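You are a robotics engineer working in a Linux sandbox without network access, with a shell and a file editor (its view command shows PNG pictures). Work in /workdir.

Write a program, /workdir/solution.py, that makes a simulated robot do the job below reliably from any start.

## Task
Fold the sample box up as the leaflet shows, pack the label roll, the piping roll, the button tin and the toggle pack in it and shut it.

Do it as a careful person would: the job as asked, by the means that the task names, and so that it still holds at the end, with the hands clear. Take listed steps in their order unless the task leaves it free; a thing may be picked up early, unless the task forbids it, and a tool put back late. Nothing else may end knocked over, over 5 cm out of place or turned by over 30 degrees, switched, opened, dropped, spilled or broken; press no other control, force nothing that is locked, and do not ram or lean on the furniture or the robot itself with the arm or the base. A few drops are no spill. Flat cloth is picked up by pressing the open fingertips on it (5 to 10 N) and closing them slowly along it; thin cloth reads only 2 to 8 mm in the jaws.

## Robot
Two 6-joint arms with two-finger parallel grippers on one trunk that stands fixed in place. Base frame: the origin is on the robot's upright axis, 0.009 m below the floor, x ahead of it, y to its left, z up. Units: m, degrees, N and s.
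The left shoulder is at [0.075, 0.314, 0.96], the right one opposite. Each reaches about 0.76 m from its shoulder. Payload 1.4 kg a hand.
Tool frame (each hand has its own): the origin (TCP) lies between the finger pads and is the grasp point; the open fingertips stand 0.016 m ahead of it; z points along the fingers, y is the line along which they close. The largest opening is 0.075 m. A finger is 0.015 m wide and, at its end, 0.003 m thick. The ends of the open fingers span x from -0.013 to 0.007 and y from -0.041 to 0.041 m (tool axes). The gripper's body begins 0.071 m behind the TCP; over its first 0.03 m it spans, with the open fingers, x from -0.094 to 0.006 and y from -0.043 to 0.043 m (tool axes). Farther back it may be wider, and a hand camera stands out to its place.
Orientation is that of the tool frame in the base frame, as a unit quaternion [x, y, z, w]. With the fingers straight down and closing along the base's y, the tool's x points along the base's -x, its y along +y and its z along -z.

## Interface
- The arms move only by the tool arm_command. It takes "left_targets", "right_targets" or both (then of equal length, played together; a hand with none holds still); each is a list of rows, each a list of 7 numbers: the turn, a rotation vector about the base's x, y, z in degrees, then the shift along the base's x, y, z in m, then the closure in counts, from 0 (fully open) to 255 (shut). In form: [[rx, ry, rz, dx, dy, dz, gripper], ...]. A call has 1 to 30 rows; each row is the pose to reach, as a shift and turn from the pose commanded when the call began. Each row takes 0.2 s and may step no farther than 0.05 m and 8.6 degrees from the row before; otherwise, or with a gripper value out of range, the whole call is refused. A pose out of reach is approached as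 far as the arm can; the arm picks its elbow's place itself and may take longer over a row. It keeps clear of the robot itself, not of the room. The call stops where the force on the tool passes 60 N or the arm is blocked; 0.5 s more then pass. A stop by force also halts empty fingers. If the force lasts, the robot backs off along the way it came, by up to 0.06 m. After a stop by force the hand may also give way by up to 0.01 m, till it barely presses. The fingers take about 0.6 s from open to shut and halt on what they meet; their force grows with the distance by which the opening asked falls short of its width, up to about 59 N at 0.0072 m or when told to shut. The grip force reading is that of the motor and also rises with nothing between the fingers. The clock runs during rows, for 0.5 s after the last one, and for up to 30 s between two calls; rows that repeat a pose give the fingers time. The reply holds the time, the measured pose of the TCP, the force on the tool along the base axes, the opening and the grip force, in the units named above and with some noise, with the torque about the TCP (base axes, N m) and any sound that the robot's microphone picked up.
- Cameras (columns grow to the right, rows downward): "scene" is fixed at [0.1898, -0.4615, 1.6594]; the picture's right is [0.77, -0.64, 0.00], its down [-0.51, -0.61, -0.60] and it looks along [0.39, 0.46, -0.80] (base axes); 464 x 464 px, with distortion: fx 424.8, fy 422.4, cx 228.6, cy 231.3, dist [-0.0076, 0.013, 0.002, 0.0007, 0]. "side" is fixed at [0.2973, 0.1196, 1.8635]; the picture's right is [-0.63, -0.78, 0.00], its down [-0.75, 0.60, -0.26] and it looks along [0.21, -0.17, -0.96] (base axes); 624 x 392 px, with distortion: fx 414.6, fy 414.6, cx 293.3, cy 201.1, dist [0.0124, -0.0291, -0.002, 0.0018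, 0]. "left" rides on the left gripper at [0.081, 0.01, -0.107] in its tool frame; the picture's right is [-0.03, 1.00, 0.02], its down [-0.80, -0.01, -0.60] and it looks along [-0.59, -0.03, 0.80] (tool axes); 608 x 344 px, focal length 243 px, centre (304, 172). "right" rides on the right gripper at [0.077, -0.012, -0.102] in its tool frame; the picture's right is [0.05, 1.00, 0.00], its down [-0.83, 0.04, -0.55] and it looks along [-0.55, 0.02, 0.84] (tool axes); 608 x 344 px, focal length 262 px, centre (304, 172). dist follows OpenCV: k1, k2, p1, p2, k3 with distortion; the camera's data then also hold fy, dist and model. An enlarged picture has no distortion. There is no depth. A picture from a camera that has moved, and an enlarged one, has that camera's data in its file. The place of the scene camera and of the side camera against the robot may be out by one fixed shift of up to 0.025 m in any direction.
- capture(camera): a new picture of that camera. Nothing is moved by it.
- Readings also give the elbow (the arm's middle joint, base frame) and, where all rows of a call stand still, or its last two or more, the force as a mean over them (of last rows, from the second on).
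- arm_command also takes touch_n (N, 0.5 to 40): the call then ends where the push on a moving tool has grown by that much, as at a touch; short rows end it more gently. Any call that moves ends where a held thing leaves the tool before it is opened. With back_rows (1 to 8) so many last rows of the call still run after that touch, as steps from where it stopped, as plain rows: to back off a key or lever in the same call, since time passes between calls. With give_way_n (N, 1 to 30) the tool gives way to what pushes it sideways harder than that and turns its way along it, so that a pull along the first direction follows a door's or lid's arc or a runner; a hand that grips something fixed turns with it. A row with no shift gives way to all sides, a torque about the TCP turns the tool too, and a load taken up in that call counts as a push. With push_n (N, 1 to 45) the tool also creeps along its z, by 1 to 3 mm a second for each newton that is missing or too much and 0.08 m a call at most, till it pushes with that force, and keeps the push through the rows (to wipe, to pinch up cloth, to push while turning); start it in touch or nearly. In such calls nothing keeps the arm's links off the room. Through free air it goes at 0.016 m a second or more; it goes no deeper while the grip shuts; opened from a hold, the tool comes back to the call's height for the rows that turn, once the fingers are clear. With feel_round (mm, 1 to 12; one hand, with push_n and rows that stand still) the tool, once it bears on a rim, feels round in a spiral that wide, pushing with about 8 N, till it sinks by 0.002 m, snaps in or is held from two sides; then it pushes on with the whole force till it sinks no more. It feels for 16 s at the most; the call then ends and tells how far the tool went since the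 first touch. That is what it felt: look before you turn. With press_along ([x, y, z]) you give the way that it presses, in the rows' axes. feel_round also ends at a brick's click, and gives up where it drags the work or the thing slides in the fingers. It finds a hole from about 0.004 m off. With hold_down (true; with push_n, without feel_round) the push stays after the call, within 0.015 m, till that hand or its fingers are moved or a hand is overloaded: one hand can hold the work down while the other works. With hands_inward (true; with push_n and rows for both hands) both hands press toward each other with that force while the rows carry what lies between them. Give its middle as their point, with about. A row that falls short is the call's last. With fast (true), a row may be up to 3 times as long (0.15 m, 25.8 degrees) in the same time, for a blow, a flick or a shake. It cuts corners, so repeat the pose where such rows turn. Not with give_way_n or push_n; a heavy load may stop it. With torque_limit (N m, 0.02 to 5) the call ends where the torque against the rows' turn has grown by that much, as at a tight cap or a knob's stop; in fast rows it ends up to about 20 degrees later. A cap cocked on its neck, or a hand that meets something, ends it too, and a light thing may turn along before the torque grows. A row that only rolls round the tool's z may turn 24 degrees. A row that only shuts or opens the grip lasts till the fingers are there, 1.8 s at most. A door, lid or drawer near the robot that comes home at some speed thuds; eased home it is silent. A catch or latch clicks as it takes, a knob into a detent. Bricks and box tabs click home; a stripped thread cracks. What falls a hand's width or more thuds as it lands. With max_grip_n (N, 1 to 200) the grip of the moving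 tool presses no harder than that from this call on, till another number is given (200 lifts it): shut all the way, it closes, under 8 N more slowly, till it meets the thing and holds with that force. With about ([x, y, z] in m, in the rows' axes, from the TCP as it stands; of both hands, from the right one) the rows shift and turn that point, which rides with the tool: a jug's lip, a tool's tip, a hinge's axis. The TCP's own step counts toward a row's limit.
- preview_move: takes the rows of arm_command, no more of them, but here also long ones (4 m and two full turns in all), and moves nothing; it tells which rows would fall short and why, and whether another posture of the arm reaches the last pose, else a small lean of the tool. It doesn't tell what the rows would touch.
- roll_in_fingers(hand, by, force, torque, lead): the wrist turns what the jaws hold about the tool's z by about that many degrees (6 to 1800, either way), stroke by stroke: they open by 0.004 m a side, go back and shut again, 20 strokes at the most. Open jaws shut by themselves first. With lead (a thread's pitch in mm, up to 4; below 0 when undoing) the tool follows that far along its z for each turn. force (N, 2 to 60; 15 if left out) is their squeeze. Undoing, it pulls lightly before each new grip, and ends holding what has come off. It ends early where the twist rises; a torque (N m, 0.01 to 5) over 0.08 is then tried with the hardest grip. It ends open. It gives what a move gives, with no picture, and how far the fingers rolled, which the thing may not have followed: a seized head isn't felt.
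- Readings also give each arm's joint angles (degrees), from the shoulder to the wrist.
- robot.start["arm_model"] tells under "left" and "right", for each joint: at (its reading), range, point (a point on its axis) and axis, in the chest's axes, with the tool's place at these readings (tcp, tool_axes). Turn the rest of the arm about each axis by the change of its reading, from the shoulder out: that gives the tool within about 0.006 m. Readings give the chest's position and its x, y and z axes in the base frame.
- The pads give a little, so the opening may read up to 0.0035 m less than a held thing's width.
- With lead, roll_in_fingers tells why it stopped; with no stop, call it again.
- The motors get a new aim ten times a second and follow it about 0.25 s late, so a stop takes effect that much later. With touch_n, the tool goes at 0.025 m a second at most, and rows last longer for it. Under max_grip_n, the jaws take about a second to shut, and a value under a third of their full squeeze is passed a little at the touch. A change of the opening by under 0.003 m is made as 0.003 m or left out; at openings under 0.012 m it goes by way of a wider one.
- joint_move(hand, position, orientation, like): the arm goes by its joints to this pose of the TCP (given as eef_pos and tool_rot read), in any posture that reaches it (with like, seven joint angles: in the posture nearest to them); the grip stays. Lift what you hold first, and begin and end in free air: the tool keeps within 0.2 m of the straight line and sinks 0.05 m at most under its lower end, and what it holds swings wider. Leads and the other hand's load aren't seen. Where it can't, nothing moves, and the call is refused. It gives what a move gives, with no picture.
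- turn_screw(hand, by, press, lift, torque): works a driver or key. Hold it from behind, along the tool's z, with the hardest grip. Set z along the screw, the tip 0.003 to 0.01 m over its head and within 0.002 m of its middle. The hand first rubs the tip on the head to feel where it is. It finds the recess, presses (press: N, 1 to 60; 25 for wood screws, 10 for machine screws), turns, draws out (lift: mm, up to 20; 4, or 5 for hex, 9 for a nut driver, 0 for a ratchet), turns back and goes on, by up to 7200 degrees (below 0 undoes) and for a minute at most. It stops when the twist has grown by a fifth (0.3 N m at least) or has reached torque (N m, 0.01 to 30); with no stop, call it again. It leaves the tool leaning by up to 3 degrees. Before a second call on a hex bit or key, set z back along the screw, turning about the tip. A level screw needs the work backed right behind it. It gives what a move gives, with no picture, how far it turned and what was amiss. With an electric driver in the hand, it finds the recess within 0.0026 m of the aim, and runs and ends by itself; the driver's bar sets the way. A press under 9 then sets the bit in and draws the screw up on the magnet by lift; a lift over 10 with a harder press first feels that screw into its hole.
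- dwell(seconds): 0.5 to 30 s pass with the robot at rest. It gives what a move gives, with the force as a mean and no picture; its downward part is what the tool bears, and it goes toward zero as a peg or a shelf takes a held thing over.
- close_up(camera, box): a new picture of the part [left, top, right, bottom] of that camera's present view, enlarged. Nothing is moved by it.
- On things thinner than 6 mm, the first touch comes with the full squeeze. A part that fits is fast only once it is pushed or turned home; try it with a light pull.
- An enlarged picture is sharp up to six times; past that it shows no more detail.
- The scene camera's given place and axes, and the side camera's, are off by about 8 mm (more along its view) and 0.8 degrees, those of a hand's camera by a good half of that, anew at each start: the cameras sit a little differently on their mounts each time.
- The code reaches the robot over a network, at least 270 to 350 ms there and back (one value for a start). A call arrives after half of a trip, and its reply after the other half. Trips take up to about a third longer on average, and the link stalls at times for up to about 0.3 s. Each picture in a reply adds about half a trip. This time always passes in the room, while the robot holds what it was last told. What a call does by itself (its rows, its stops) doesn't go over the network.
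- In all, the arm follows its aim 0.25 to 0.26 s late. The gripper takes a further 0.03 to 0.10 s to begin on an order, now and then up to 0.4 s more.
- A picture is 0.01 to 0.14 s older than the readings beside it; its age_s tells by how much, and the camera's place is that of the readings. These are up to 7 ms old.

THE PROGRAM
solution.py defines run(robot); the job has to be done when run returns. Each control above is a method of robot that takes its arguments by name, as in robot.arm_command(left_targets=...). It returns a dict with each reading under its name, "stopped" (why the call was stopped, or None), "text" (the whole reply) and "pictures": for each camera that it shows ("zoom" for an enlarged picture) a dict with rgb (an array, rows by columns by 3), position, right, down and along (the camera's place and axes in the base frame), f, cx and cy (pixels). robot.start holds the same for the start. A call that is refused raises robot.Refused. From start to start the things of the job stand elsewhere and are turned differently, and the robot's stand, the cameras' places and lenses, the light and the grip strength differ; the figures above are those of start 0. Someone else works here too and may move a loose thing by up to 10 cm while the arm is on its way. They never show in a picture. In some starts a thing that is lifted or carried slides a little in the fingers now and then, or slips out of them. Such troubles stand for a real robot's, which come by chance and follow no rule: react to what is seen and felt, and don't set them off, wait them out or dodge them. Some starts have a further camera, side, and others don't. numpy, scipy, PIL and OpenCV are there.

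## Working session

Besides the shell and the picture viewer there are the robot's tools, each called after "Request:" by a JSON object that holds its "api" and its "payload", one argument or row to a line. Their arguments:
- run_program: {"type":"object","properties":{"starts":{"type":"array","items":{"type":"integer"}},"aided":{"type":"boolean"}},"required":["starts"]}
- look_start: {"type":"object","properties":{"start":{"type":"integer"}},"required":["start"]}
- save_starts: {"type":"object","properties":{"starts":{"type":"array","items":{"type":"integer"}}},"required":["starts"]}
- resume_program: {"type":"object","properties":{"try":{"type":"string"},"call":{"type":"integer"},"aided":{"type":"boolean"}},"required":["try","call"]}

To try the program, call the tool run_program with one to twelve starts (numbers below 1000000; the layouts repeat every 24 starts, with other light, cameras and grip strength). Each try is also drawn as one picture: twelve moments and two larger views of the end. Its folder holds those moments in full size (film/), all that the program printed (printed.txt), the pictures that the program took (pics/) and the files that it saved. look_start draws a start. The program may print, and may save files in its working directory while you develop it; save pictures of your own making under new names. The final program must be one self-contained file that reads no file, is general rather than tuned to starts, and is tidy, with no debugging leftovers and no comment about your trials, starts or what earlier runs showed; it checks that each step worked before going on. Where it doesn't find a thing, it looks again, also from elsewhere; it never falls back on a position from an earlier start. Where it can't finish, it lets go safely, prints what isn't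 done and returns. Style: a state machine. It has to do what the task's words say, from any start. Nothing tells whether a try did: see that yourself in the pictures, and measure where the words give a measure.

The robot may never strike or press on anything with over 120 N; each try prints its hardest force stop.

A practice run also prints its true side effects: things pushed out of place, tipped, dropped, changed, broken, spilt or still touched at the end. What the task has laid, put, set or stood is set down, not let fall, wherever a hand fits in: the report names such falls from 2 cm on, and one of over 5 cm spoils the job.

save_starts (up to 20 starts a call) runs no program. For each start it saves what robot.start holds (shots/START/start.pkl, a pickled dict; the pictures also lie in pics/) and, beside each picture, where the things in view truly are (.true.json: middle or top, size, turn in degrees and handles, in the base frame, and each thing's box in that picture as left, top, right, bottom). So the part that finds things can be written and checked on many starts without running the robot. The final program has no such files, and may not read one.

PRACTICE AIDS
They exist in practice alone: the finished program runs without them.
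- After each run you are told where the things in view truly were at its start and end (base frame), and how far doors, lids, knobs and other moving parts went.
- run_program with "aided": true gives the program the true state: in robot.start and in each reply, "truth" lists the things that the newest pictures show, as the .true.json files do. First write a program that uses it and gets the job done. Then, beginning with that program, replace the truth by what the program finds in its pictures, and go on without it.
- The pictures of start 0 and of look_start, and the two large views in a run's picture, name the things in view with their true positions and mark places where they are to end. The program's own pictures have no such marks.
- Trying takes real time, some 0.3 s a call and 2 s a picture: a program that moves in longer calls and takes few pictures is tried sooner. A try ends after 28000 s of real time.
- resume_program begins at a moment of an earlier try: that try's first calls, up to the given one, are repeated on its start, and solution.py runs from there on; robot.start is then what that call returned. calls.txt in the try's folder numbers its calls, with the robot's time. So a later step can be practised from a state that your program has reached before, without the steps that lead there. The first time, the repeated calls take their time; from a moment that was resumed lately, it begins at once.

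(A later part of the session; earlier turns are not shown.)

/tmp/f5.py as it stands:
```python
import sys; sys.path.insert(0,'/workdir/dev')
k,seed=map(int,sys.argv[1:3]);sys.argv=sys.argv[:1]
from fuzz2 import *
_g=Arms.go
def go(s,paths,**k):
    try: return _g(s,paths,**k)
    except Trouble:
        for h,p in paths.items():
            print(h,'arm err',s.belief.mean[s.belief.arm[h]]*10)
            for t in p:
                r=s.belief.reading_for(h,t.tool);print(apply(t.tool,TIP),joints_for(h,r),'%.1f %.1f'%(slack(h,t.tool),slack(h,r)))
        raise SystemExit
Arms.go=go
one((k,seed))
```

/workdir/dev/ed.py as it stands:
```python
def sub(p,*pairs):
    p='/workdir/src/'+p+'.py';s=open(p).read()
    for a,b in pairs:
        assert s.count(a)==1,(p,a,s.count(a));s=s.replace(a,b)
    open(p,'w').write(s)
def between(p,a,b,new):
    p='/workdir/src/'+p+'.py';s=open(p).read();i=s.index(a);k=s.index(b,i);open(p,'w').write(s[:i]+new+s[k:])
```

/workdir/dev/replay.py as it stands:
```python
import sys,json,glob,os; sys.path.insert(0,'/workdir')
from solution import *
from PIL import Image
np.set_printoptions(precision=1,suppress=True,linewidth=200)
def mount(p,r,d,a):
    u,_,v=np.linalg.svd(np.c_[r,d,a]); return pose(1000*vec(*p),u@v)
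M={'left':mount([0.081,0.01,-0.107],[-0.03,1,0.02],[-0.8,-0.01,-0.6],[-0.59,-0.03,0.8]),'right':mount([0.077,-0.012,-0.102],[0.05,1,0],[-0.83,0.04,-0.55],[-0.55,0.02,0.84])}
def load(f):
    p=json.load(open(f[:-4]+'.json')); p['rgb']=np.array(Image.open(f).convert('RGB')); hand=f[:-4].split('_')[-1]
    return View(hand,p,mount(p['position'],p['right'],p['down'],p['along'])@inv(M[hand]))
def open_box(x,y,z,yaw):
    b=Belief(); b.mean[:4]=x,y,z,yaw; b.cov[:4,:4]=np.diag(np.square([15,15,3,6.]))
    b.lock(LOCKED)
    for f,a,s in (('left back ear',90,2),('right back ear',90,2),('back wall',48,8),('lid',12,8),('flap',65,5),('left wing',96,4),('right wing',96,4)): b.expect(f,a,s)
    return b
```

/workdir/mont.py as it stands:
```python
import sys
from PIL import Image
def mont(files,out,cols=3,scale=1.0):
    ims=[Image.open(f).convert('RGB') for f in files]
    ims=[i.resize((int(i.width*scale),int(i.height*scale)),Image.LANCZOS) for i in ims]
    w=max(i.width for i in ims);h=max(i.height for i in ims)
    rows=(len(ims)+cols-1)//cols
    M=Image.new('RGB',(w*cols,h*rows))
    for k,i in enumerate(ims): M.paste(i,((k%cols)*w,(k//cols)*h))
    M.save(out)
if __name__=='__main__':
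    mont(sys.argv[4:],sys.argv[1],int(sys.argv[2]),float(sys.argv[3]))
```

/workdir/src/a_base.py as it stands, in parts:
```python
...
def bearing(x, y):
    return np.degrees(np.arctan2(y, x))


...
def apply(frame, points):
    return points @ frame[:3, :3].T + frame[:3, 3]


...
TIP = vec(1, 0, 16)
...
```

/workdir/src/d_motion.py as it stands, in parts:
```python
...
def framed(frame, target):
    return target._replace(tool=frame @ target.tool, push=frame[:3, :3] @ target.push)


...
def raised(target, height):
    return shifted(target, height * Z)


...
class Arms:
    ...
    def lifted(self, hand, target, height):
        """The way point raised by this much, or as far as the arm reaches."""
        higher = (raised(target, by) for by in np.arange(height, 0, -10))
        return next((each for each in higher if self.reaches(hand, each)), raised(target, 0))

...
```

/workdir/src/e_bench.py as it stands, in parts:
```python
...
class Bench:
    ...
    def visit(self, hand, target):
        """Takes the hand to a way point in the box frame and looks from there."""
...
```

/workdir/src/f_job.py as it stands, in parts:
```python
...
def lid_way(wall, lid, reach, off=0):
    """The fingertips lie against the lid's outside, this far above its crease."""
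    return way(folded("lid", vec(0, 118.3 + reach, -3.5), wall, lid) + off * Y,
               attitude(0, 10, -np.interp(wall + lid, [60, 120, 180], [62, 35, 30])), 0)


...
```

View /tmp/m.png

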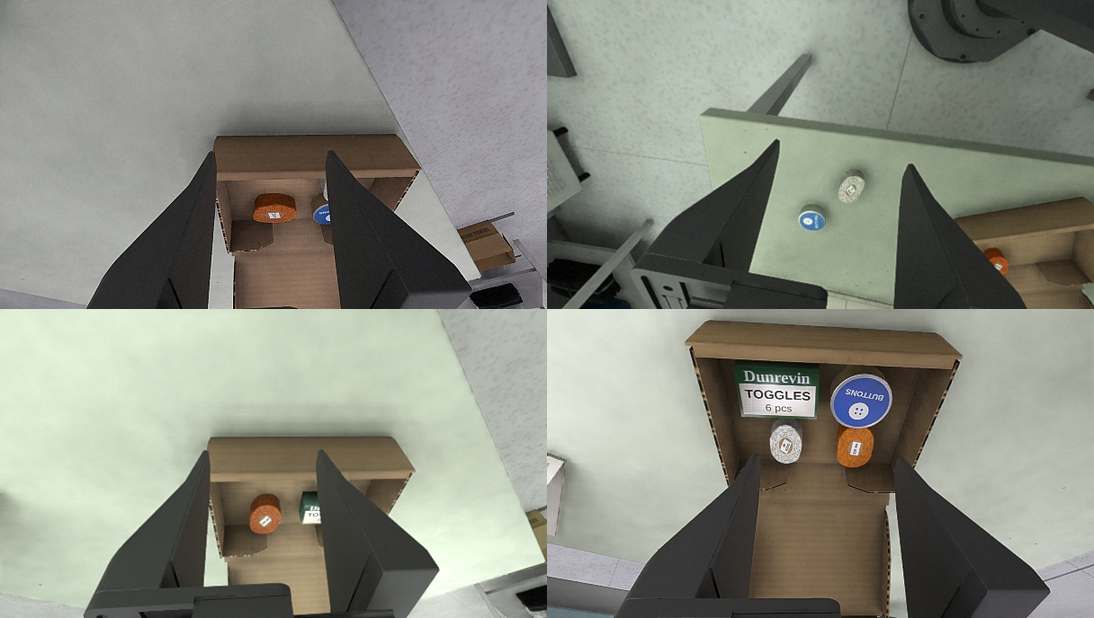

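```bash
cd /workdir && grep -n "PLANAR" src/b_box.py | head -3; cat > /tmp/r1.py <<'E'
import sys; sys.path.insert(0,'/workdir/dev')
from replay import *
for d in ('2024','2032'):
  print(d)
  for f in sorted(glob.glob('runs/133_start%s/pics/*.png'%d))[16:34]:
    v=load(f); print(f[-14:],apply(v.tool,TIP),round(float(bearing(*v.tool[:2,1]))),v.tool[:3,2]*10)
E
python3 /tmp/r1.py
```

```text
210:    BOX, PLANAR, MODES = 4 + len(FOLDS), [0, 1, 3], 90
252:        self.cov[self.PLANAR, self.PLANAR] += np.square([shift, shift, turn])
2024
/040_right.png [ 537.2 -475.7  801.3] -23 [ -0.   -0.3 -10. ]
/052_right.png [ 450.3 -432.6  800. ] 67 [  0.7   0.4 -10. ]
s/056_left.png [357.5 149.9 785.2] 53 [  0.3   0.7 -10. ]
s/076_left.png [256.4 152.  942.2] 65 [-1.2  1.4 -9.8]
/079_right.png [ 269.8 -151.4  958. ] 111 [-1.3  0.2 -9.9]
s/083_left.png [377.2 216.9 785.4] 52 [  0.3   0.8 -10. ]
s/087_left.png [295.7 358.  913.1] 126 [-2.4 -0.7 -9.7]
s/089_left.png [289.4 370.5 913.9] 56 [-1.4  2.  -9.7]
s/092_left.png [321.9 192.  955.6] 72 [ 1.7  0.2 -9.9]
s/095_left.png [403.1 124.  783. ] 52 [  0.2   0.8 -10. ]
s/107_left.png [416.8 350.3 782.4] 101 [ -0.4   0.7 -10. ]
s/109_left.png [514.   98.1 785. ] 71 [ 2.6 -0.4 -9.6]
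s/121_left.png [514.2 369.7 782.9] 102 [ 2.3  1.3 -9.6]
/125_right.png [ 505.7 -279.1  808.6] 91 [ 1.1  0.7 -9.9]
/130_right.png [ 419.9 -234.5  814.3] 69 [ 1.3  0.1 -9.9]
/133_right.png [ 505.1 -321.   810.8] 86 [ 1.4  0.6 -9.9]
/138_right.png [ 462.7 -259.5  812.8] 79 [ 1.3  0.5 -9.9]
s/142_left.png [286.6 -84.8 793.5] 32 [ 1.1 -0.6 -9.9]
2032
/040_right.png [410.9 -91.4 794.8] 127 [ 0.9 -0.8 -9.9]
/053_right.png [ 410.7 -301.7  788.9] 96 [ 0.3 -1.2 -9.9]
/056_right.png [329.4 -36.  793.8] 141 [ 1.  -0.5 -9.9]
/068_right.png [ 505.2 -332.2  790.1] 92 [ 0.3 -1.2 -9.9]
s/072_left.png [268.1 334.4 787.1] 20 [  0.9   0.4 -10. ]
s/091_left.png [266.  150.9 941.7] 57 [-0.9  1.1 -9.9]
/095_right.png [ 267.3 -160.3  949.7] 122 [-0.5 -1.5 -9.9]
s/098_left.png [664.7 357.8 803.2] 91 [ 5.8  1.2 -8. ]
s/104_left.png [565.3 315.  798.5] 102 [ 5.5  2.3 -8.1]
s/107_left.png [582.8 307.4 797.3] 84 [ 3.8  0.7 -9.2]
s/112_left.png [505.6 260.8 799.3] 92 [ 3.5  1.1 -9.3]
/116_right.png [434.8 -77.7 800.1] 122 [ 3.3  0.5 -9.4]
/127_right.png [437.1 -83.9 802.8] 121 [ 3.3  0.4 -9.4]
/136_right.png [431.9 -77.9 803.8] 123 [ 2.1 -0.2 -9.8]
/144_right.png [403.2 -31.5 804.1] 123 [ 2.2 -0.2 -9.7]
/152_right.png [346.8  53.2 801.6] 124 [ 2.1 -0.1 -9.8]
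/154_right.png [411.2 -41.8 814.1] 129 [ 0.9 -0.7 -9.9]
/161_right.png [328.4 -40.4 826.3] 70 [-0.1 -1.  -9.9]
```

```bash
cd /workdir && cat > dev/last_overview.py <<'E'
# last picture taken from the overview pose (right hand, above the box) of each run
import sys; sys.path.insert(0,'/workdir/dev')
from replay import *
for d in sys.argv[1:]:
    fs=[f for f in sorted(glob.glob(d+'/pics/*_right.png'))[-16:] for t in [load(f).tool] if -.996<t[2,2]<-.955 and 845<t[2,3]<915 and abs(t[1,3])<130]
    print(fs[-1])
E
F=$(python3 dev/last_overview.py runs/133_start2022 runs/133_start2032 runs/133_start2017); echo $F; P=runs/133_start2024/pics; Q=runs/133_start2032/pics; python3 mont.py /tmp/m.png 3 0.7 $F $P/056_left.png $P/076_left.png $P/095_left.png $Q/072_left.png $Q/091_left.png $Q/098_left.png; sed -n '50,72p' runs/133_start2024/calls.txt | tr '\n' ';'; echo; sed -n '64,86p' runs/133_start2032/calls.txt | tr '\n' ';'
```

```text
runs/133_start2022/pics/581_right.png runs/133_start2032/pics/610_right.png runs/133_start2017/pics/596_right.png
50 164.5 s arm_command;51 165.8 s arm_command;52 167.1 s arm_command;53 168.3 s arm_command;54 170.4 s arm_command;55 173.3 s arm_command;56 176.3 s arm_command;57 176.7 s capture;58 179.9 s arm_command;59 182.8 s arm_command;60 183.3 s capture;61 186.6 s arm_command;62 190.7 s arm_command;63 191.1 s capture;64 200.1 s arm_command;65 204.2 s arm_command;66 204.6 s capture;67 208.9 s arm_command;68 209.3 s capture;69 212.4 s arm_command;70 212.8 s capture;71 226.0 s arm_command;72 226.4 s capture;
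64 198.0 s arm_command;65 199.1 s arm_command;66 201.3 s arm_command;67 204.5 s arm_command;68 207.4 s arm_command;69 207.9 s capture;70 211.1 s arm_command;71 214.0 s arm_command;72 214.5 s capture;73 217.7 s arm_command;74 223.2 s arm_command;75 223.7 s capture;76 226.5 s arm_command;77 227.8 s arm_command;78 233.5 s arm_command;79 236.8 s arm_command;80 237.2 s capture;81 241.1 s arm_command;82 241.6 s capture;83 244.4 s arm_command;84 245.7 s arm_command;85 250.5 s arm_command;86 253.6 s arm_command;
```

View /tmp/m.png

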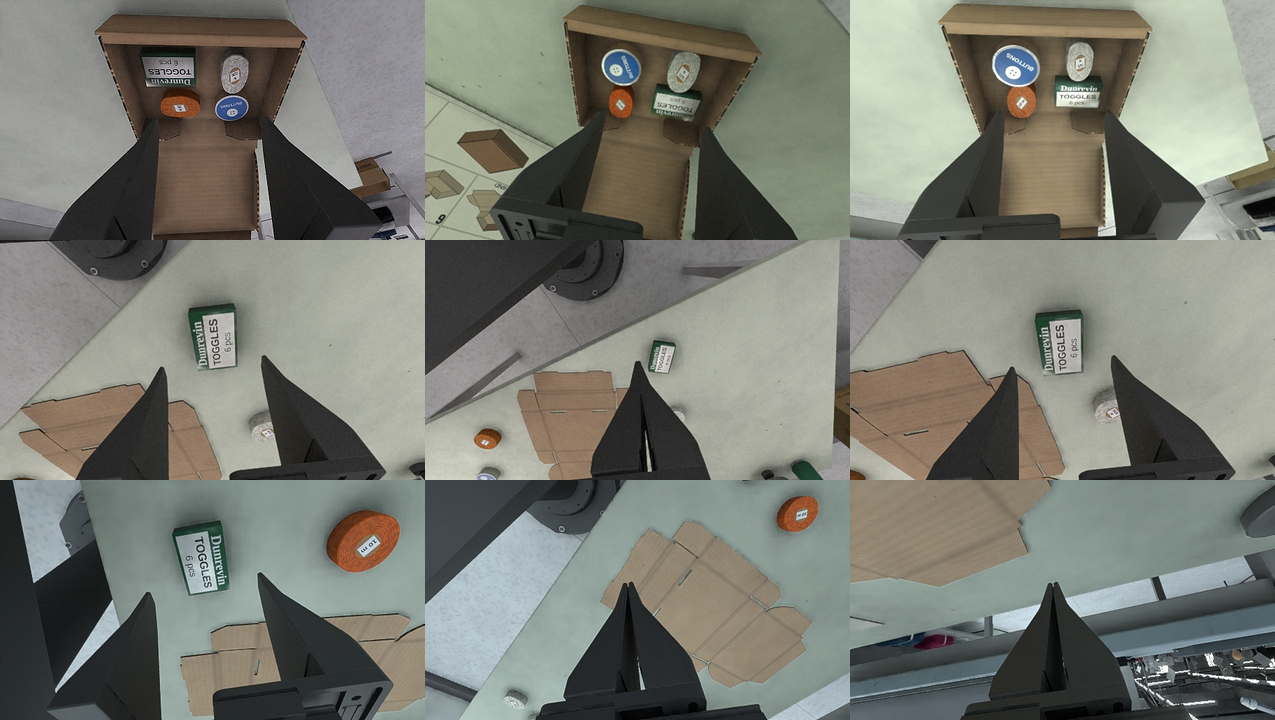

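```bash
cd /workdir && sed -n '42,60p' runs/133_start2024/calls.txt | tr '\n' ';'; echo; sed -n '53,72p' runs/133_start2032/calls.txt | tr '\n' ';'
```

```text
42 147.0 s arm_command;43 148.2 s arm_command;44 152.0 s arm_command;45 153.4 s arm_command;46 154.5 s arm_command;47 157.3 s arm_command;48 158.6 s joint_move;49 159.6 s joint_move;50 164.5 s arm_command;51 165.8 s arm_command;52 167.1 s arm_command;53 168.3 s arm_command;54 170.4 s arm_command;55 173.3 s arm_command;56 176.3 s arm_command;57 176.7 s capture;58 179.9 s arm_command;59 182.8 s arm_command;60 183.3 s capture;
53 169.2 s capture;54 177.6 s arm_command;55 179.0 s arm_command;56 182.3 s arm_command;57 183.6 s arm_command;58 184.7 s arm_command;59 189.2 s arm_command;60 190.4 s joint_move;61 191.6 s joint_move;62 195.3 s arm_command;63 196.6 s arm_command;64 198.0 s arm_command;65 199.1 s arm_command;66 201.3 s arm_command;67 204.5 s arm_command;68 207.4 s arm_command;69 207.9 s capture;70 211.1 s arm_command;71 214.0 s arm_command;72 214.5 s capture;
```

```bash
cd /workdir && export OMP_NUM_THREADS=1 && time timeout 2400 python3 dev/fuzz2.py 4 0,1,2,3,4,5,6,7,8,9,10,11,12,13,14,15,16,17,18,19,20,21,22,23 end 2>&1 | cut -c1-420
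```

```text
Still running in the background as job /tmp/bash_jobs.1000/351586ce9ad6 (pid 25588).
```

```bash
cat /tmp/bash_jobs.1000/351586ce9ad6/stdout /tmp/bash_jobs.1000/351586ce9ad6/stderr; cd /workdir; awk 'length>120' solution.py | wc -l; diff solution.py dev/final_133.py
```

```text
9 2 shove[406.  50. -55.] crease[371.   5. -39.] crease[366.  -0. -41.] crease[368.   0. -39.] crease[370.   1. -39.] carry[370.   3. -40.] ... crease[398. -33. -11.] crease[399. -30. -12.] !left hand cannot reach i@raise_back>push_lid>visit>travel
19 2 crease[514. 138.  97.] crease[511. 140. 100.] crease[506. 135.  98.] crease[509. 135.  99.] carry[511. 136. 100.] carry[460.  79. 172.] ... crease[398. -33. 349.] crease[399. -30. 348.] !left hand cannot reach i@raise_back>push_lid>visit>travel
0 1+8 2+7 2+7 2+7
1 1+10 1+11 1+7 1+9
2 0+8 0+8 0+7 0+8
3 0+8 0+9 0+8 0+8
4 0+9 0+11 0+9 0+8
5 0+9 0+9 0+9 1+10
6 0+9 0+11 0+9 0+11
7 2+11 2+11 5+10 2+16
8 3+8 5+9 4+7 4+9
9 1+8 1+9 X 1+7
10 1+8 1+11 1+7 1+7
11 2+8 3+8 2+7 2+7
12 0+9 0+8 0+9 3+10
13 0+8 0+8 0+8 0+10
14 3+9 3+9 3+9 3+9
15 1+8 2+9 1+8 1+8
16 2+10 2+11 2+10 2+13
17 0+9 0+12 0+9 0+10
18 2+10 0+9 2+10 0+11
19 0+9 3+10 X 3+10
20 2+8 2+10 2+7 2+8
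21 1+9 1+9 1+8 2+8
22 0+7 0+8 0+7 0+7
23 1+10 1+12 1+10 2+11

real	15m11.193s
user	28m51.814s
sys	0m47.835s
0
1016c1016
<         self.desk, self.calibrated, self.moved_from = None, set(), []
---
>         self.desk, self.calibrated = None, set()
1228,1231d1227
<         stuck = sum(norm(now - state) < 10 for state in self.moved_from) > 1
<         if stuck and self.ease_of(needs) > 0:
<             return True
<         self.moved_from.append(now)
1246,1248c1242,1243
<             astray = np.maximum(0, norm(states[..., :2] - WORK_CENTRE, axis=-1) - 100)
<             efforts = norm(np.diff(states, axis=-2), axis=-1) * (1 + (astray[..., 1:] + astray[..., :-1]) / 20)
<             return -self.crowding(states).sum(-1) - efforts.sum(-1) / 10
---
>             astray = np.maximum(0, norm(states[..., :2] - WORK_CENTRE, axis=-1) - 100).sum(-1)
>             return -self.crowding(states).sum(-1) - (norm(np.diff(states, axis=-2), axis=-1).sum(-1) + astray) / 10
1271c1266
<             if count == len(route) or count and norm(route[count - 1] - route[0]) > 10:
---
>             if count > 1:
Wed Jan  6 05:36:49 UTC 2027
```

```bash
cd /workdir && export OMP_NUM_THREADS=1 && sed -i "s/sys.argv=sys.argv\[:1\]/sys.argv=sys.argv[:1]+['1','1','pack']/; s/print(h,'arm err'.*/print(h,s.belief.mean[[0,1,3]])/" /tmp/f5.py && timeout 300 python3 /tmp/f5.py 9 2
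```

```text
left [403. -32. -12.]
[270. 370. 932.] [-12.   2. 108.  74.  91. -25.] 17.8 13.8
[270. 370. 932.] [-12.   2. 108.  74.  91. -25.] 17.8 13.8
[307. 349. 924.] [-13.  13.  99.  77.  81. -27.] 14.9 10.8
[343. 328. 914.] [-13.  23.  89.  80.  71. -29.] 11.9 7.8
[377. 309. 900.] [-14.  34.  79.  83.  61. -31.] 9.0 4.8
[410. 291. 883.] [-14.  45.  70.  86.  51. -33.] 6.1 1.8
[440. 275. 865.] [-15.  56.  60.  89.  41. -35.] 3.1 -1.1
[466. 263. 844.] [-15.  67.  50.  92.  31. -37.] 0.2 -4.0
[466. 263. 844.] [-15.  67.  50.  92.  31. -37.] 0.2 -4.0
```

```bash
cd /workdir && export OMP_NUM_THREADS=1 && python3 - <<'E'
import sys; sys.path[:0]=['dev']
from ed import sub
sub('f_job',
("""        self.visit("left", raised(lid_way(*start, 110), 40))
""","""        above = self.arms.lifted("left", framed(self.belief.box, lid_way(*start, 110)), 40)
        self.visit("left", framed(inv(self.belief.box), above))
"""))
E
./build final; cat > /tmp/f6.py <<'E'
import sys; sys.path.insert(0,'/workdir/dev')
jobs=[tuple(map(int,a.split('/'))) for a in sys.argv[1:]];sys.argv=sys.argv[:1]+['1','1','end']
from fuzz2 import *
for k,seed,ok,log in Pool(2).imap(one,jobs): print(k,seed,ok,sum(l.startswith('carry') for l in log),[l for l in log if l[0]=='!'],flush=True)
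E
time timeout 560 python3 /tmp/f6.py 9/2 19/2 $(for i in $(seq 0 23); do echo $i/$((i+100)); done)
```

```text
9 2 True 7 []
19 2 True 8 []
0 100 True 7 []
1 101 True 9 []
2 102 True 8 []
3 103 True 10 []
4 104 True 8 []
5 105 True 8 []
6 106 True 10 []
7 107 True 12 []
8 108 True 7 []
9 109 True 8 []
10 110 True 8 []
11 111 True 8 []
12 112 True 9 []
13 113 True 10 []
14 114 True 9 []
15 115 True 8 []
16 116 True 10 []
17 117 True 10 []
18 118 True 7 []
19 119 True 9 []
20 120 True 8 []
21 121 True 8 []
22 122 True 7 []
23 123 True 11 []
real	4m4.490s
user	7m40.839s
sys	0m12.763s
```

```bash
cd /workdir && awk 'length>120' solution.py | wc -l; python3 -c "import solution" && cp solution.py dev/final_134.py
```

```text
0
```

Request:
{"api": "run_program", "payload": {
  "starts": [2016,3000,3002,3004,3005,3007,3010,3012,3013,3015,3017,3020],
  "aided": false
}}

```text
start 2016: the simulator could not run this start; take another

start 3000: the simulator could not run this start; take another

start 3002: the simulator could not run this start; take another

start 3004: the simulator could not run this start; take another

start 3005: the simulator could not run this start; take another

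start 3007: the simulator could not run this start; take another

start 3010: the simulator could not run this start; take another

start 3012: the simulator could not run this start; take another

start 3013: the simulator could not run this start; take another

start 3015: the simulator could not run this start; take another

start 3017: the simulator could not run this start; take another

start 3020: the simulator could not run this start; take another
```

```bash
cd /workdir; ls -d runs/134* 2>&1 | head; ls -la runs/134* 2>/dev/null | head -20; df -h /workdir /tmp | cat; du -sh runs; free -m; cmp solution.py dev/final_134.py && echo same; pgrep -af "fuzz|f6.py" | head
```

```text
ls: cannot access 'runs/134*': No such file or directory
Filesystem      Size  Used Avail Use% Mounted on
/dev/vda        252G   16G   66G  20% /
/dev/vda        252G   16G   66G  20% /
13G	runs
               total        used        free      shared  buff/cache   available
Mem:            3984         391        3525          13         347        3593
Swap:              0           0           0
same
```

Request:
{"api": "run_program", "payload": {
  "starts": [4008,4010],
  "aided": false
}}

```text
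start 4008: the program ran to its end; ended at 1853 s after 642 calls; force stops 0; side effects: none; picture: runs/135_start4008/film.png
truly, at the start (base frame, m): sample box middle [0.462, 0.105, 0.75], turned -63.0 degrees; label roll middle [0.498, -0.111, 0.759]; sample box inside top [0.464, 0.106, 0.752], turned -63.0 degrees; piping roll middle [0.482, -0.208, 0.759]; button tin middle [0.45, 0.304, 0.759], turned 62.0 degrees; toggle pack middle [0.584, 0.346, 0.76], turned -33.0 degrees; sample box left front ear middle [0.326, 0.159, 0.75], turned to -0.0 degrees (shut 90.0, open 0.0); sample box left side middle [0.413, 0.203, 0.75], turned to 0.0 degrees (shut 90.0, open 0.0); sample box left back ear middle [0.497, 0.246, 0.75], turned to 0.0 degrees (shut 90.0, open 0.0); sample box front wall middle [0.377, 0.062, 0.75], turned to -0.0 degrees (shut 90.0, open 0.0); sample box wall top middle [0.353, 0.05, 0.75], turned to -0.0 degrees (shut 90.0, open 0.0); sample box inner wall middle [0.33, 0.038, 0.75], turned to -0.0 degrees (shut 90.0, open 0.0); sample box back wall middle [0.547, 0.148, 0.75], turned to -0.0 degrees (shut 90.0, open 0.0); sample box left lid wing middle [0.585, 0.279, 0.75], turned to 0.0 degrees (shut 90.0, open 0.0); sample box right front ear middle [0.425, -0.037, 0.75], turned to -0.0 degrees (shut 90.0, open 0.0); sample box right side middle [0.512, 0.007, 0.75], turned to 0.0 degrees (shut 90.0, open 0.0)
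truly, at the end (base frame, m): sample box middle [0.447, -0.052, 0.75], turned 7.0 degrees; label roll middle [0.415, -0.081, 0.761]; sample box inside top [0.446, -0.051, 0.752], turned 7.0 degrees; piping roll middle [0.488, -0.07, 0.762]; button tin middle [0.475, -0.012, 0.762], turned -21.0 degrees; toggle pack middle [0.406, -0.034, 0.763], turned 7.0 degrees; sample box left front ear middle [0.398, -0.128, 0.774], turned to 89.6 degrees (shut 90.0, open 0.0); sample box wall top middle [0.455, -0.12, 0.798], turned to 84.8 degrees (shut 90.0, open 0.0); sample box front wall middle [0.456, -0.124, 0.774], turned to 89.4 degrees (shut 90.0, open 0.0); sample box inner wall middle [0.455, -0.117, 0.775], turned to 94.3 degrees (shut 90.0, open 0.0); sample box left side middle [0.361, -0.063, 0.774], turned to 89.6 degrees (shut 90.0, open 0.0); sample box lid flap middle [0.454, -0.112, 0.772], turned to 85.1 degrees (shut 90.0, open 0.0); sample box left lid wing middle [0.367, -0.058, 0.776], turned to 99.1 degrees (shut 90.0, open 0.0); sample box right front ear middle [0.512, -0.113, 0.774], turned to 89.6 degrees (shut 90.0, open 0.0); sample box lid middle [0.446, -0.046, 0.794], turned to 94.7 degrees (shut 90.0, open 0.0); sample box left back ear middle [0.378, 0.008, 0.774], turned to 89.4 degrees (shut 90.0, open 0.0)
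truly, parts that move: sample box left front ear turns from 90 (shut) to 0 (open) degrees: -0 at the start, -11.5 to 148 on the way, 89.6 at the end; sample box left side turns from 90 (shut) to 0 (open) degrees: 0 at the start, 0 to 140 on the way, 89.6 at the end; sample box left back ear turns from 90 (shut) to 0 (open) degrees: 0 at the start, -11.4 to 153.4 on the way, 89.4 at the end; sample box front wall turns from 90 (shut) to 0 (open) degrees: -0 at the start, -0 to 91.3 on the way, 89.4 at the end; sample box wall top turns from 90 (shut) to 0 (open) degrees: -0 at the start, -0 to 98.2 on the way, 84.8 at the end; sample box inner wall turns from 90 (shut) to 0 (open) degrees: -0 at the start, -0 to 109.2 on the way, 94.3 at the end; sample box back wall turns from 90 (shut) to 0 (open) degrees: -0 at the start, -0.9 to 90.6 on the way, 88.1 at the end; sample box left lid wing turns from 90 (shut) to 0 (open) degrees: 0 at the start, 0 to 168.3 on the way, 99.1 at the end

start 4010: the program ran to its end; ended at 1637 s after 580 calls; force stops 0; side effects: none; picture: runs/135_start4010/film.png
truly, at the start (base frame, m): sample box middle [0.395, -0.071, 0.741], turned -75.0 degrees; label roll middle [0.477, 0.179, 0.75]; sample box inside top [0.397, -0.071, 0.742], turned -75.0 degrees; piping roll middle [0.305, 0.258, 0.75]; button tin middle [0.242, -0.261, 0.749], turned 76.0 degrees; toggle pack middle [0.202, -0.356, 0.749], turned -4.0 degrees; sample box left side middle [0.367, 0.035, 0.741], turned to 0.0 degrees (shut 90.0, open 0.0); sample box left front ear middle [0.273, 0.01, 0.741], turned to -0.0 degrees (shut 90.0, open 0.0); sample box left back ear middle [0.459, 0.059, 0.741], turned to 0.0 degrees (shut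 90.0, open 0.0); sample box wall top middle [0.277, -0.103, 0.741], turned to -0.0 degrees (shut 90.0, open 0.0); sample box front wall middle [0.303, -0.096, 0.741], turned to -0.0 degrees (shut 90.0, open 0.0); sample box inner wall middle [0.252, -0.11, 0.741], turned to 0.0 degrees (shut 90.0, open 0.0); sample box right front ear middle [0.33, -0.203, 0.741], turned to -0.0 degrees (shut 90.0, open 0.0); sample box right side middle [0.424, -0.178, 0.741], turned to 0.0 degrees (shut 90.0, open 0.0); sample box back wall middle [0.488, -0.047, 0.741], turned to -0.0 degrees (shut 90.0, open 0.0); sample box left lid wing middle [0.552, 0.073, 0.741], turned to 0.0 degrees (shut 90.0, open 0.0)
truly, at the end (base frame, m): sample box middle [0.4, -0.067, 0.741], turned -3.0 degrees; sample box inside top [0.4, -0.065, 0.742], turned -3.0 degrees; piping roll middle [0.364, -0.03, 0.753]; button tin middle [0.362, -0.084, 0.752], turned 89.0 degrees; sample box left front ear middle [0.339, -0.132, 0.765], turned to 89.6 degrees (shut 90.0, open 0.0); sample box wall top middle [0.396, -0.135, 0.789], turned to 80.3 degrees (shut 90.0, open 0.0); sample box front wall middle [0.396, -0.139, 0.765], turned to 89.5 degrees (shut 90.0, open 0.0); sample box inner wall middle [0.397, -0.132, 0.766], turned to 98.7 degrees (shut 90.0, open 0.0); sample box lid flap middle [0.397, -0.128, 0.762], turned to 87.6 degrees (shut 90.0, open 0.0); sample box right front ear middle [0.454, -0.138, 0.765], turned to 89.6 degrees (shut 90.0, open 0.0); sample box left side middle [0.313, -0.062, 0.765], turned to 89.5 degrees (shut 90.0, open 0.0); sample box left lid wing middle [0.32, -0.06, 0.767], turned to 94.6 degrees (shut 90.0, open 0.0); leaflet middle [0.595, -0.503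, 0.872], turned -102.0 degrees; sample box lid middle [0.4, -0.062, 0.785], turned to 92.6 degrees (shut 90.0, open 0.0); sample box left back ear middle [0.343, 0.004, 0.765], turned to 89.7 degrees (shut 90.0, open 0.0); sample box right lid wing middle [0.481, -0.068, 0.767], turned to 93.4 degrees (shut 90.0, open 0.0)
truly, parts that move: sample box left side turns from 90 (shut) to 0 (open) degrees: 0 at the start, 0 to 142.1 on the way, 89.5 at the end; sample box left front ear turns from 90 (shut) to 0 (open) degrees: -0 at the start, -16.7 to 150.9 on the way, 89.6 at the end; sample box left back ear turns from 90 (shut) to 0 (open) degrees: 0 at the start, -16.6 to 155.1 on the way, 89.7 at the end; sample box wall top turns from 90 (shut) to 0 (open) degrees: -0 at the start, -0 to 98.1 on the way, 80.3 at the end; sample box front wall turns from 90 (shut) to 0 (open) degrees: -0 at the start, -0 to 91.3 on the way, 89.5 at the end; sample box inner wall turns from 90 (shut) to 0 (open) degrees: 0 at the start, 0 to 109.7 on the way, 98.7 at the end; sample box right front ear turns from 90 (shut) to 0 (open) degrees: -0 at the start, -21.9 to 151.1 on the way, 89.6 at the end; sample box right side turns from 90 (shut) to 0 (open) degrees: 0 at the start, 0 to 144 on the way, 88.7 at the end
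```

```bash
cd /workdir; F=$(python3 dev/last_overview.py runs/135_start4008 runs/135_start4010); echo $F; ls runs/135_start4010/film
```

```text
runs/135_start4008/pics/653_right.png runs/135_start4010/pics/586_right.png
00_0s.png
01_53s.png
02_119s.png
03_178s.png
04_268s.png
05_380s.png
06_537s.png
07_747s.png
08_1024s.png
09_1199s.png
10_1402s.png
11_1637s.png
```

Request:
{"api": "run_program", "payload": {
  "starts": [4012,4013,4015,4018,4020,4021,4023,4025,4028,4030,4031,4032],
  "aided": false
}}

```text
start 4012: the program ran to its end; ended at 1678 s after 586 calls; force stops 0; side effects: none; picture: runs/136_start4012/film.png
truly, at the start (base frame, m): sample box middle [0.449, 0.05, 0.732], turned -105.0 degrees; label roll middle [0.387, -0.375, 0.741]; sample box inside top [0.451, 0.049, 0.734], turned -105.0 degrees; piping roll middle [0.368, -0.205, 0.741]; button tin middle [0.266, 0.217, 0.741], turned 17.0 degrees; toggle pack middle [0.411, 0.26, 0.741], turned 160.0 degrees; sample box left front ear middle [0.383, 0.181, 0.732], turned to -0.0 degrees (shut 90.0, open 0.0); sample box front wall middle [0.357, 0.074, 0.732], turned to -0.0 degrees (shut 90.0, open 0.0); sample box wall top middle [0.331, 0.081, 0.732], turned to -0.0 degrees (shut 90.0, open 0.0); sample box inner wall middle [0.305, 0.088, 0.732], turned to 0.0 degrees (shut 90.0, open 0.0); sample box left side middle [0.477, 0.156, 0.732], turned to 0.0 degrees (shut 90.0, open 0.0); sample box right front ear middle [0.326, -0.031, 0.732], turned to -0.0 degrees (shut 90.0, open 0.0); sample box right side middle [0.421, -0.057, 0.732], turned to 0.0 degrees (shut 90.0, open 0.0); sample box left back ear middle [0.569, 0.132, 0.732], turned to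 0.0 degrees (shut 90.0, open 0.0); sample box back wall middle [0.541, 0.025, 0.732], turned to -0.0 degrees (shut 90.0, open 0.0); sample box right back ear middle [0.512, -0.081, 0.732], turned to 0.0 degrees (shut 90.0, open 0.0)
truly, at the end (base frame, m): sample box middle [0.399, -0.048, 0.732], turned 1.0 degrees; label roll middle [0.365, -0.072, 0.744]; piping roll middle [0.436, -0.07, 0.744]; button tin middle [0.437, -0.013, 0.744], turned 8.0 degrees; toggle pack middle [0.362, -0.019, 0.744], turned 179.0 degrees; sample box left front ear middle [0.343, -0.118, 0.756], turned to 89.6 degrees (shut 90.0, open 0.0); sample box wall top middle [0.4, -0.117, 0.78], turned to 86.9 degrees (shut 90.0, open 0.0); sample box front wall middle [0.4, -0.12, 0.756], turned to 89.4 degrees (shut 90.0, open 0.0); sample box inner wall middle [0.4, -0.113, 0.757], turned to 92.2 degrees (shut 90.0, open 0.0); sample box lid flap middle [0.4, -0.109, 0.761], turned to 87.1 degrees (shut 90.0, open 0.0); sample box right front ear middle [0.457, -0.116, 0.756], turned to 89.6 degrees (shut 90.0, open 0.0); sample box left side middle [0.312, -0.05, 0.756], turned to 90.2 degrees (shut 90.0, open 0.0); sample box left lid wing middle [0.319, -0.046, 0.762], turned to 98.7 degrees (shut 90.0, open 0.0); sample box lid middle [0.398, -0.041, 0.78], turned to 92.4 degrees (shut 90.0, open 0.0); sample box left back ear middle [0.337, 0.019, 0.756], turned to 89.4 degrees (shut 90.0, open 0.0); sample box back wall middle [0.397, 0.024, 0.756], turned to 87.3 degrees (shut 90.0, open 0.0)
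truly, parts that move: sample box left front ear turns from 90 (shut) to 0 (open) degrees: -0 at the start, -18.1 to 149 on the way, 89.6 at the end; sample box front wall turns from 90 (shut) to 0 (open) degrees: -0 at the start, -0 to 91.4 on the way, 89.4 at the end; sample box wall top turns from 90 (shut) to 0 (open) degrees: -0 at the start, -0 to 97.6 on the way, 86.9 at the end; sample box inner wall turns from 90 (shut) to 0 (open) degrees: 0 at the start, 0 to 110.4 on the way, 92.2 at the end; sample box left side turns from 90 (shut) to 0 (open) degrees: 0 at the start, 0 to 142.6 on the way, 90.2 at the end; sample box right front ear turns from 90 (shut) to 0 (open) degrees: -0 at the start, -12.5 to 149.1 on the way, 89.6 at the end; sample box right side turns from 90 (shut) to 0 (open) degrees: 0 at the start, 0 to 140.5 on the way, 90.6 at the end; sample box left back ear turns from 90 (shut) to 0 (open) degrees: 0 at the start, -18.1 to 152.6 on the way, 89.4 at the end
While trying to fold up the lid's wings: the box is not where it was.

start 4013: the program ran to its end; ended at 1656 s after 573 calls; force stops 0; side effects: none; picture: runs/136_start4013/film.png
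truly, at the start (base frame, m): sample box middle [0.415, -0.014, 0.74], turned -107.0 degrees; label roll middle [0.584, 0.181, 0.749]; sample box inside top [0.417, -0.014, 0.742], turned -107.0 degrees; piping roll middle [0.396, -0.407, 0.748]; button tin middle [0.453, 0.201, 0.749], turned -133.0 degrees; toggle pack middle [0.341, -0.236, 0.749], turned -10.0 degrees; sample box right side middle [0.383, -0.119, 0.74], turned to 0.0 degrees (shut 90.0, open 0.0); sample box right front ear middle [0.29, -0.091, 0.74], turned to -0.0 degrees (shut 90.0, open 0.0); sample box right back ear middle [0.474, -0.146, 0.74], turned to 0.0 degrees (shut 90.0, open 0.0); sample box front wall middle [0.324, 0.013, 0.74], turned to -0.0 degrees (shut 90.0, open 0.0); sample box wall top middle [0.298, 0.021, 0.74], turned to -0.0 degrees (shut 90.0, open 0.0); sample box back wall middle [0.506, -0.041, 0.74], turned to -0.0 degrees (shut 90.0, open 0.0); sample box right lid wing middle [0.567, -0.163, 0.74], turned to 0.0 degrees (shut 90.0, open 0.0); sample box inner wall middle [0.273, 0.029, 0.74], turned to 0.0 degrees (shut 90.0, open 0.0); sample box lid middle [0.592, -0.067, 0.74], turned to -0.0 degrees (shut 90.0, open 0.0); sample box left side middle [0.447, 0.092, 0.74], turned to 0.0 degrees (shut 90.0, open 0.0)
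truly, at the end (base frame, m): sample box middle [0.398, -0.065, 0.74], turned -2.0 degrees; label roll middle [0.427, -0.041, 0.752]; sample box inside top [0.398, -0.063, 0.742], turned -2.0 degrees; piping roll middle [0.363, -0.085, 0.751]; button tin middle [0.367, -0.027, 0.752], turned 150.0 degrees; toggle pack middle [0.432, -0.091, 0.752], turned 176.0 degrees; sample box left front ear middle [0.338, -0.131, 0.764], turned to 89.6 degrees (shut 90.0, open 0.0); sample box wall top middle [0.396, -0.134, 0.788], turned to 86.3 degrees (shut 90.0, open 0.0); sample box front wall middle [0.395, -0.137, 0.764], turned to 89.4 degrees (shut 90.0, open 0.0); sample box inner wall middle [0.396, -0.13, 0.765], turned to 92.8 degrees (shut 90.0, open 0.0); sample box lid flap middle [0.396, -0.125, 0.767], turned to 86.6 degrees (shut 90.0, open 0.0); sample box right front ear middle [0.453, -0.136, 0.764], turned to 89.6 degrees (shut 90.0, open 0.0); sample box left side middle [0.312, -0.062, 0.764], turned to 90.0 degrees (shut 90.0, open 0.0); sample box left lid wing middle [0.319, -0.058, 0.769], turned to 99.7 degrees (shut 90.0, open 0.0); sample box lid middle [0.398, -0.058, 0.787], turned to 93.0 degrees (shut 90.0, open 0.0); sample box left back ear middle [0.341, 0.006, 0.764], turned to 89.4 degrees (shut 90.0, open 0.0)
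truly, parts that move: sample box right side turns from 90 (shut) to 0 (open) degrees: 0 at the start, 0 to 142.6 on the way, 89 at the end; sample box right front ear turns from 90 (shut) to 0 (open) degrees: -0 at the start, -18.1 to 150.6 on the way, 89.6 at the end; sample box right back ear turns from 90 (shut) to 0 (open) degrees: 0 at the start, -18.1 to 153.3 on the way, 89.4 at the end; sample box front wall turns from 90 (shut) to 0 (open) degrees: -0 at the start, -0 to 91.1 on the way, 89.4 at the end; sample box wall top turns from 90 (shut) to 0 (open) degrees: -0 at the start, -0 to 97.6 on the way, 86.3 at the end; sample box back wall turns from 90 (shut) to 0 (open) degrees: -0 at the start, -0.9 to 90.6 on the way, 87.4 at the end; sample box right lid wing turns from 90 (shut) to 0 (open) degrees: 0 at the start, 0 to 165.5 on the way, 97.5 at the end; sample box inner wall turns from 90 (shut) to 0 (open) degrees: 0 at the start, 0 to 100.5 on the way, 92.8 at the end

start 4015: the program ran to its end; ended at 1854 s after 662 calls; force stops 0; side effects: none; picture: runs/136_start4015/film.png
truly, at the start (base frame, m): sample box middle [0.438, 0.131, 0.735], turned 104.0 degrees; label roll middle [0.278, -0.112, 0.743]; sample box inside top [0.436, 0.131, 0.736], turned 104.0 degrees; piping roll middle [0.493, -0.031, 0.743]; button tin middle [0.231, 0.362, 0.743], turned 156.0 degrees; toggle pack middle [0.462, 0.396, 0.743], turned -172.0 degrees; sample box left lid wing middle [0.279, -0.011, 0.735], turned to 0.0 degrees (shut 90.0, open 0.0); sample box lid middle [0.258, 0.086, 0.735], turned to -0.0 degrees (shut 90.0, open 0.0); sample box lid flap middle [0.175, 0.066, 0.735], turned to -0.0 degrees (shut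 90.0, open 0.0); sample box left back ear middle [0.372, 0.002, 0.735], turned to 0.0 degrees (shut 90.0, open 0.0); sample box back wall middle [0.345, 0.108, 0.735], turned to -0.0 degrees (shut 90.0, open 0.0); sample box right lid wing middle [0.231, 0.183, 0.735], turned to 0.0 degrees (shut 90.0, open 0.0); sample box left side middle [0.464, 0.024, 0.735], turned to 0.0 degrees (shut 90.0, open 0.0); sample box right back ear middle [0.319, 0.215, 0.735], turned to 0.0 degrees (shut 90.0, open 0.0); sample box right side middle [0.411, 0.238, 0.735], turned to 0.0 degrees (shut 90.0, open 0.0); sample box left front ear middle [0.559, 0.048, 0.735], turned to -0.0 degrees (shut 90.0, open 0.0)
truly, at the end (base frame, m): sample box middle [0.381, -0.061, 0.735], turned 0.0 degrees; label roll middle [0.347, -0.081, 0.746]; sample box inside top [0.381, -0.06, 0.736], turned 0.0 degrees; piping roll middle [0.418, -0.082, 0.745]; button tin middle [0.416, -0.033, 0.746], turned -14.0 degrees; toggle pack middle [0.351, -0.036, 0.746], turned 178.0 degrees; sample box left front ear middle [0.324, -0.13, 0.758], turned to 89.6 degrees (shut 90.0, open 0.0); sample box wall top middle [0.381, -0.13, 0.782], turned to 83.7 degrees (shut 90.0, open 0.0); sample box front wall middle [0.381, -0.133, 0.758], turned to 89.4 degrees (shut 90.0, open 0.0); sample box inner wall middle [0.381, -0.126, 0.759], turned to 95.3 degrees (shut 90.0, open 0.0); sample box lid flap middle [0.381, -0.122, 0.762], turned to 86.9 degrees (shut 90.0, open 0.0); sample box right front ear middle [0.438, -0.13, 0.758], turned to 89.6 degrees (shut 90.0, open 0.0); sample box left side middle [0.294, -0.062, 0.758], turned to 89.8 degrees (shut 90.0, open 0.0); sample box left lid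 wing middle [0.301, -0.058, 0.764], turned to 99.1 degrees (shut 90.0, open 0.0); sample box lid middle [0.381, -0.054, 0.781], turned to 92.7 degrees (shut 90.0, open 0.0); sample box left back ear middle [0.32, 0.007, 0.758], turned to 89.4 degrees (shut 90.0, open 0.0)
truly, parts that move: sample box left lid wing turns from 90 (shut) to 0 (open) degrees: 0 at the start, 0 to 168.3 on the way, 99.1 at the end; sample box lid turns from 90 (shut) to 0 (open) degrees: -0 at the start, -0.1 to 92.7 on the way, 92.7 at the end; sample box lid flap turns from 90 (shut) to 0 (open) degrees: -0 at the start, -0 to 119.1 on the way, 86.9 at the end; sample box left back ear turns from 90 (shut) to 0 (open) degrees: 0 at the start, -6.7 to 154.8 on the way, 89.4 at the end; sample box back wall turns from 90 (shut) to 0 (open) degrees: -0 at the start, -1.3 to 90.6 on the way, 87.4 at the end; sample box right lid wing turns from 90 (shut) to 0 (open) degrees: 0 at the start, 0 to 166.9 on the way, 98.4 at the end; sample box left side turns from 90 (shut) to 0 (open) degrees: 0 at the start, 0 to 137.7 on the way, 89.8 at the end; sample box right back ear turns from 90 (shut) to 0 (open) degrees: 0 at the start, -0.1 to 155 on the way, 89.5 at the end
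While trying to fold up the front wall and roll it over the ears till its tabs click: the inner wall does not go down.

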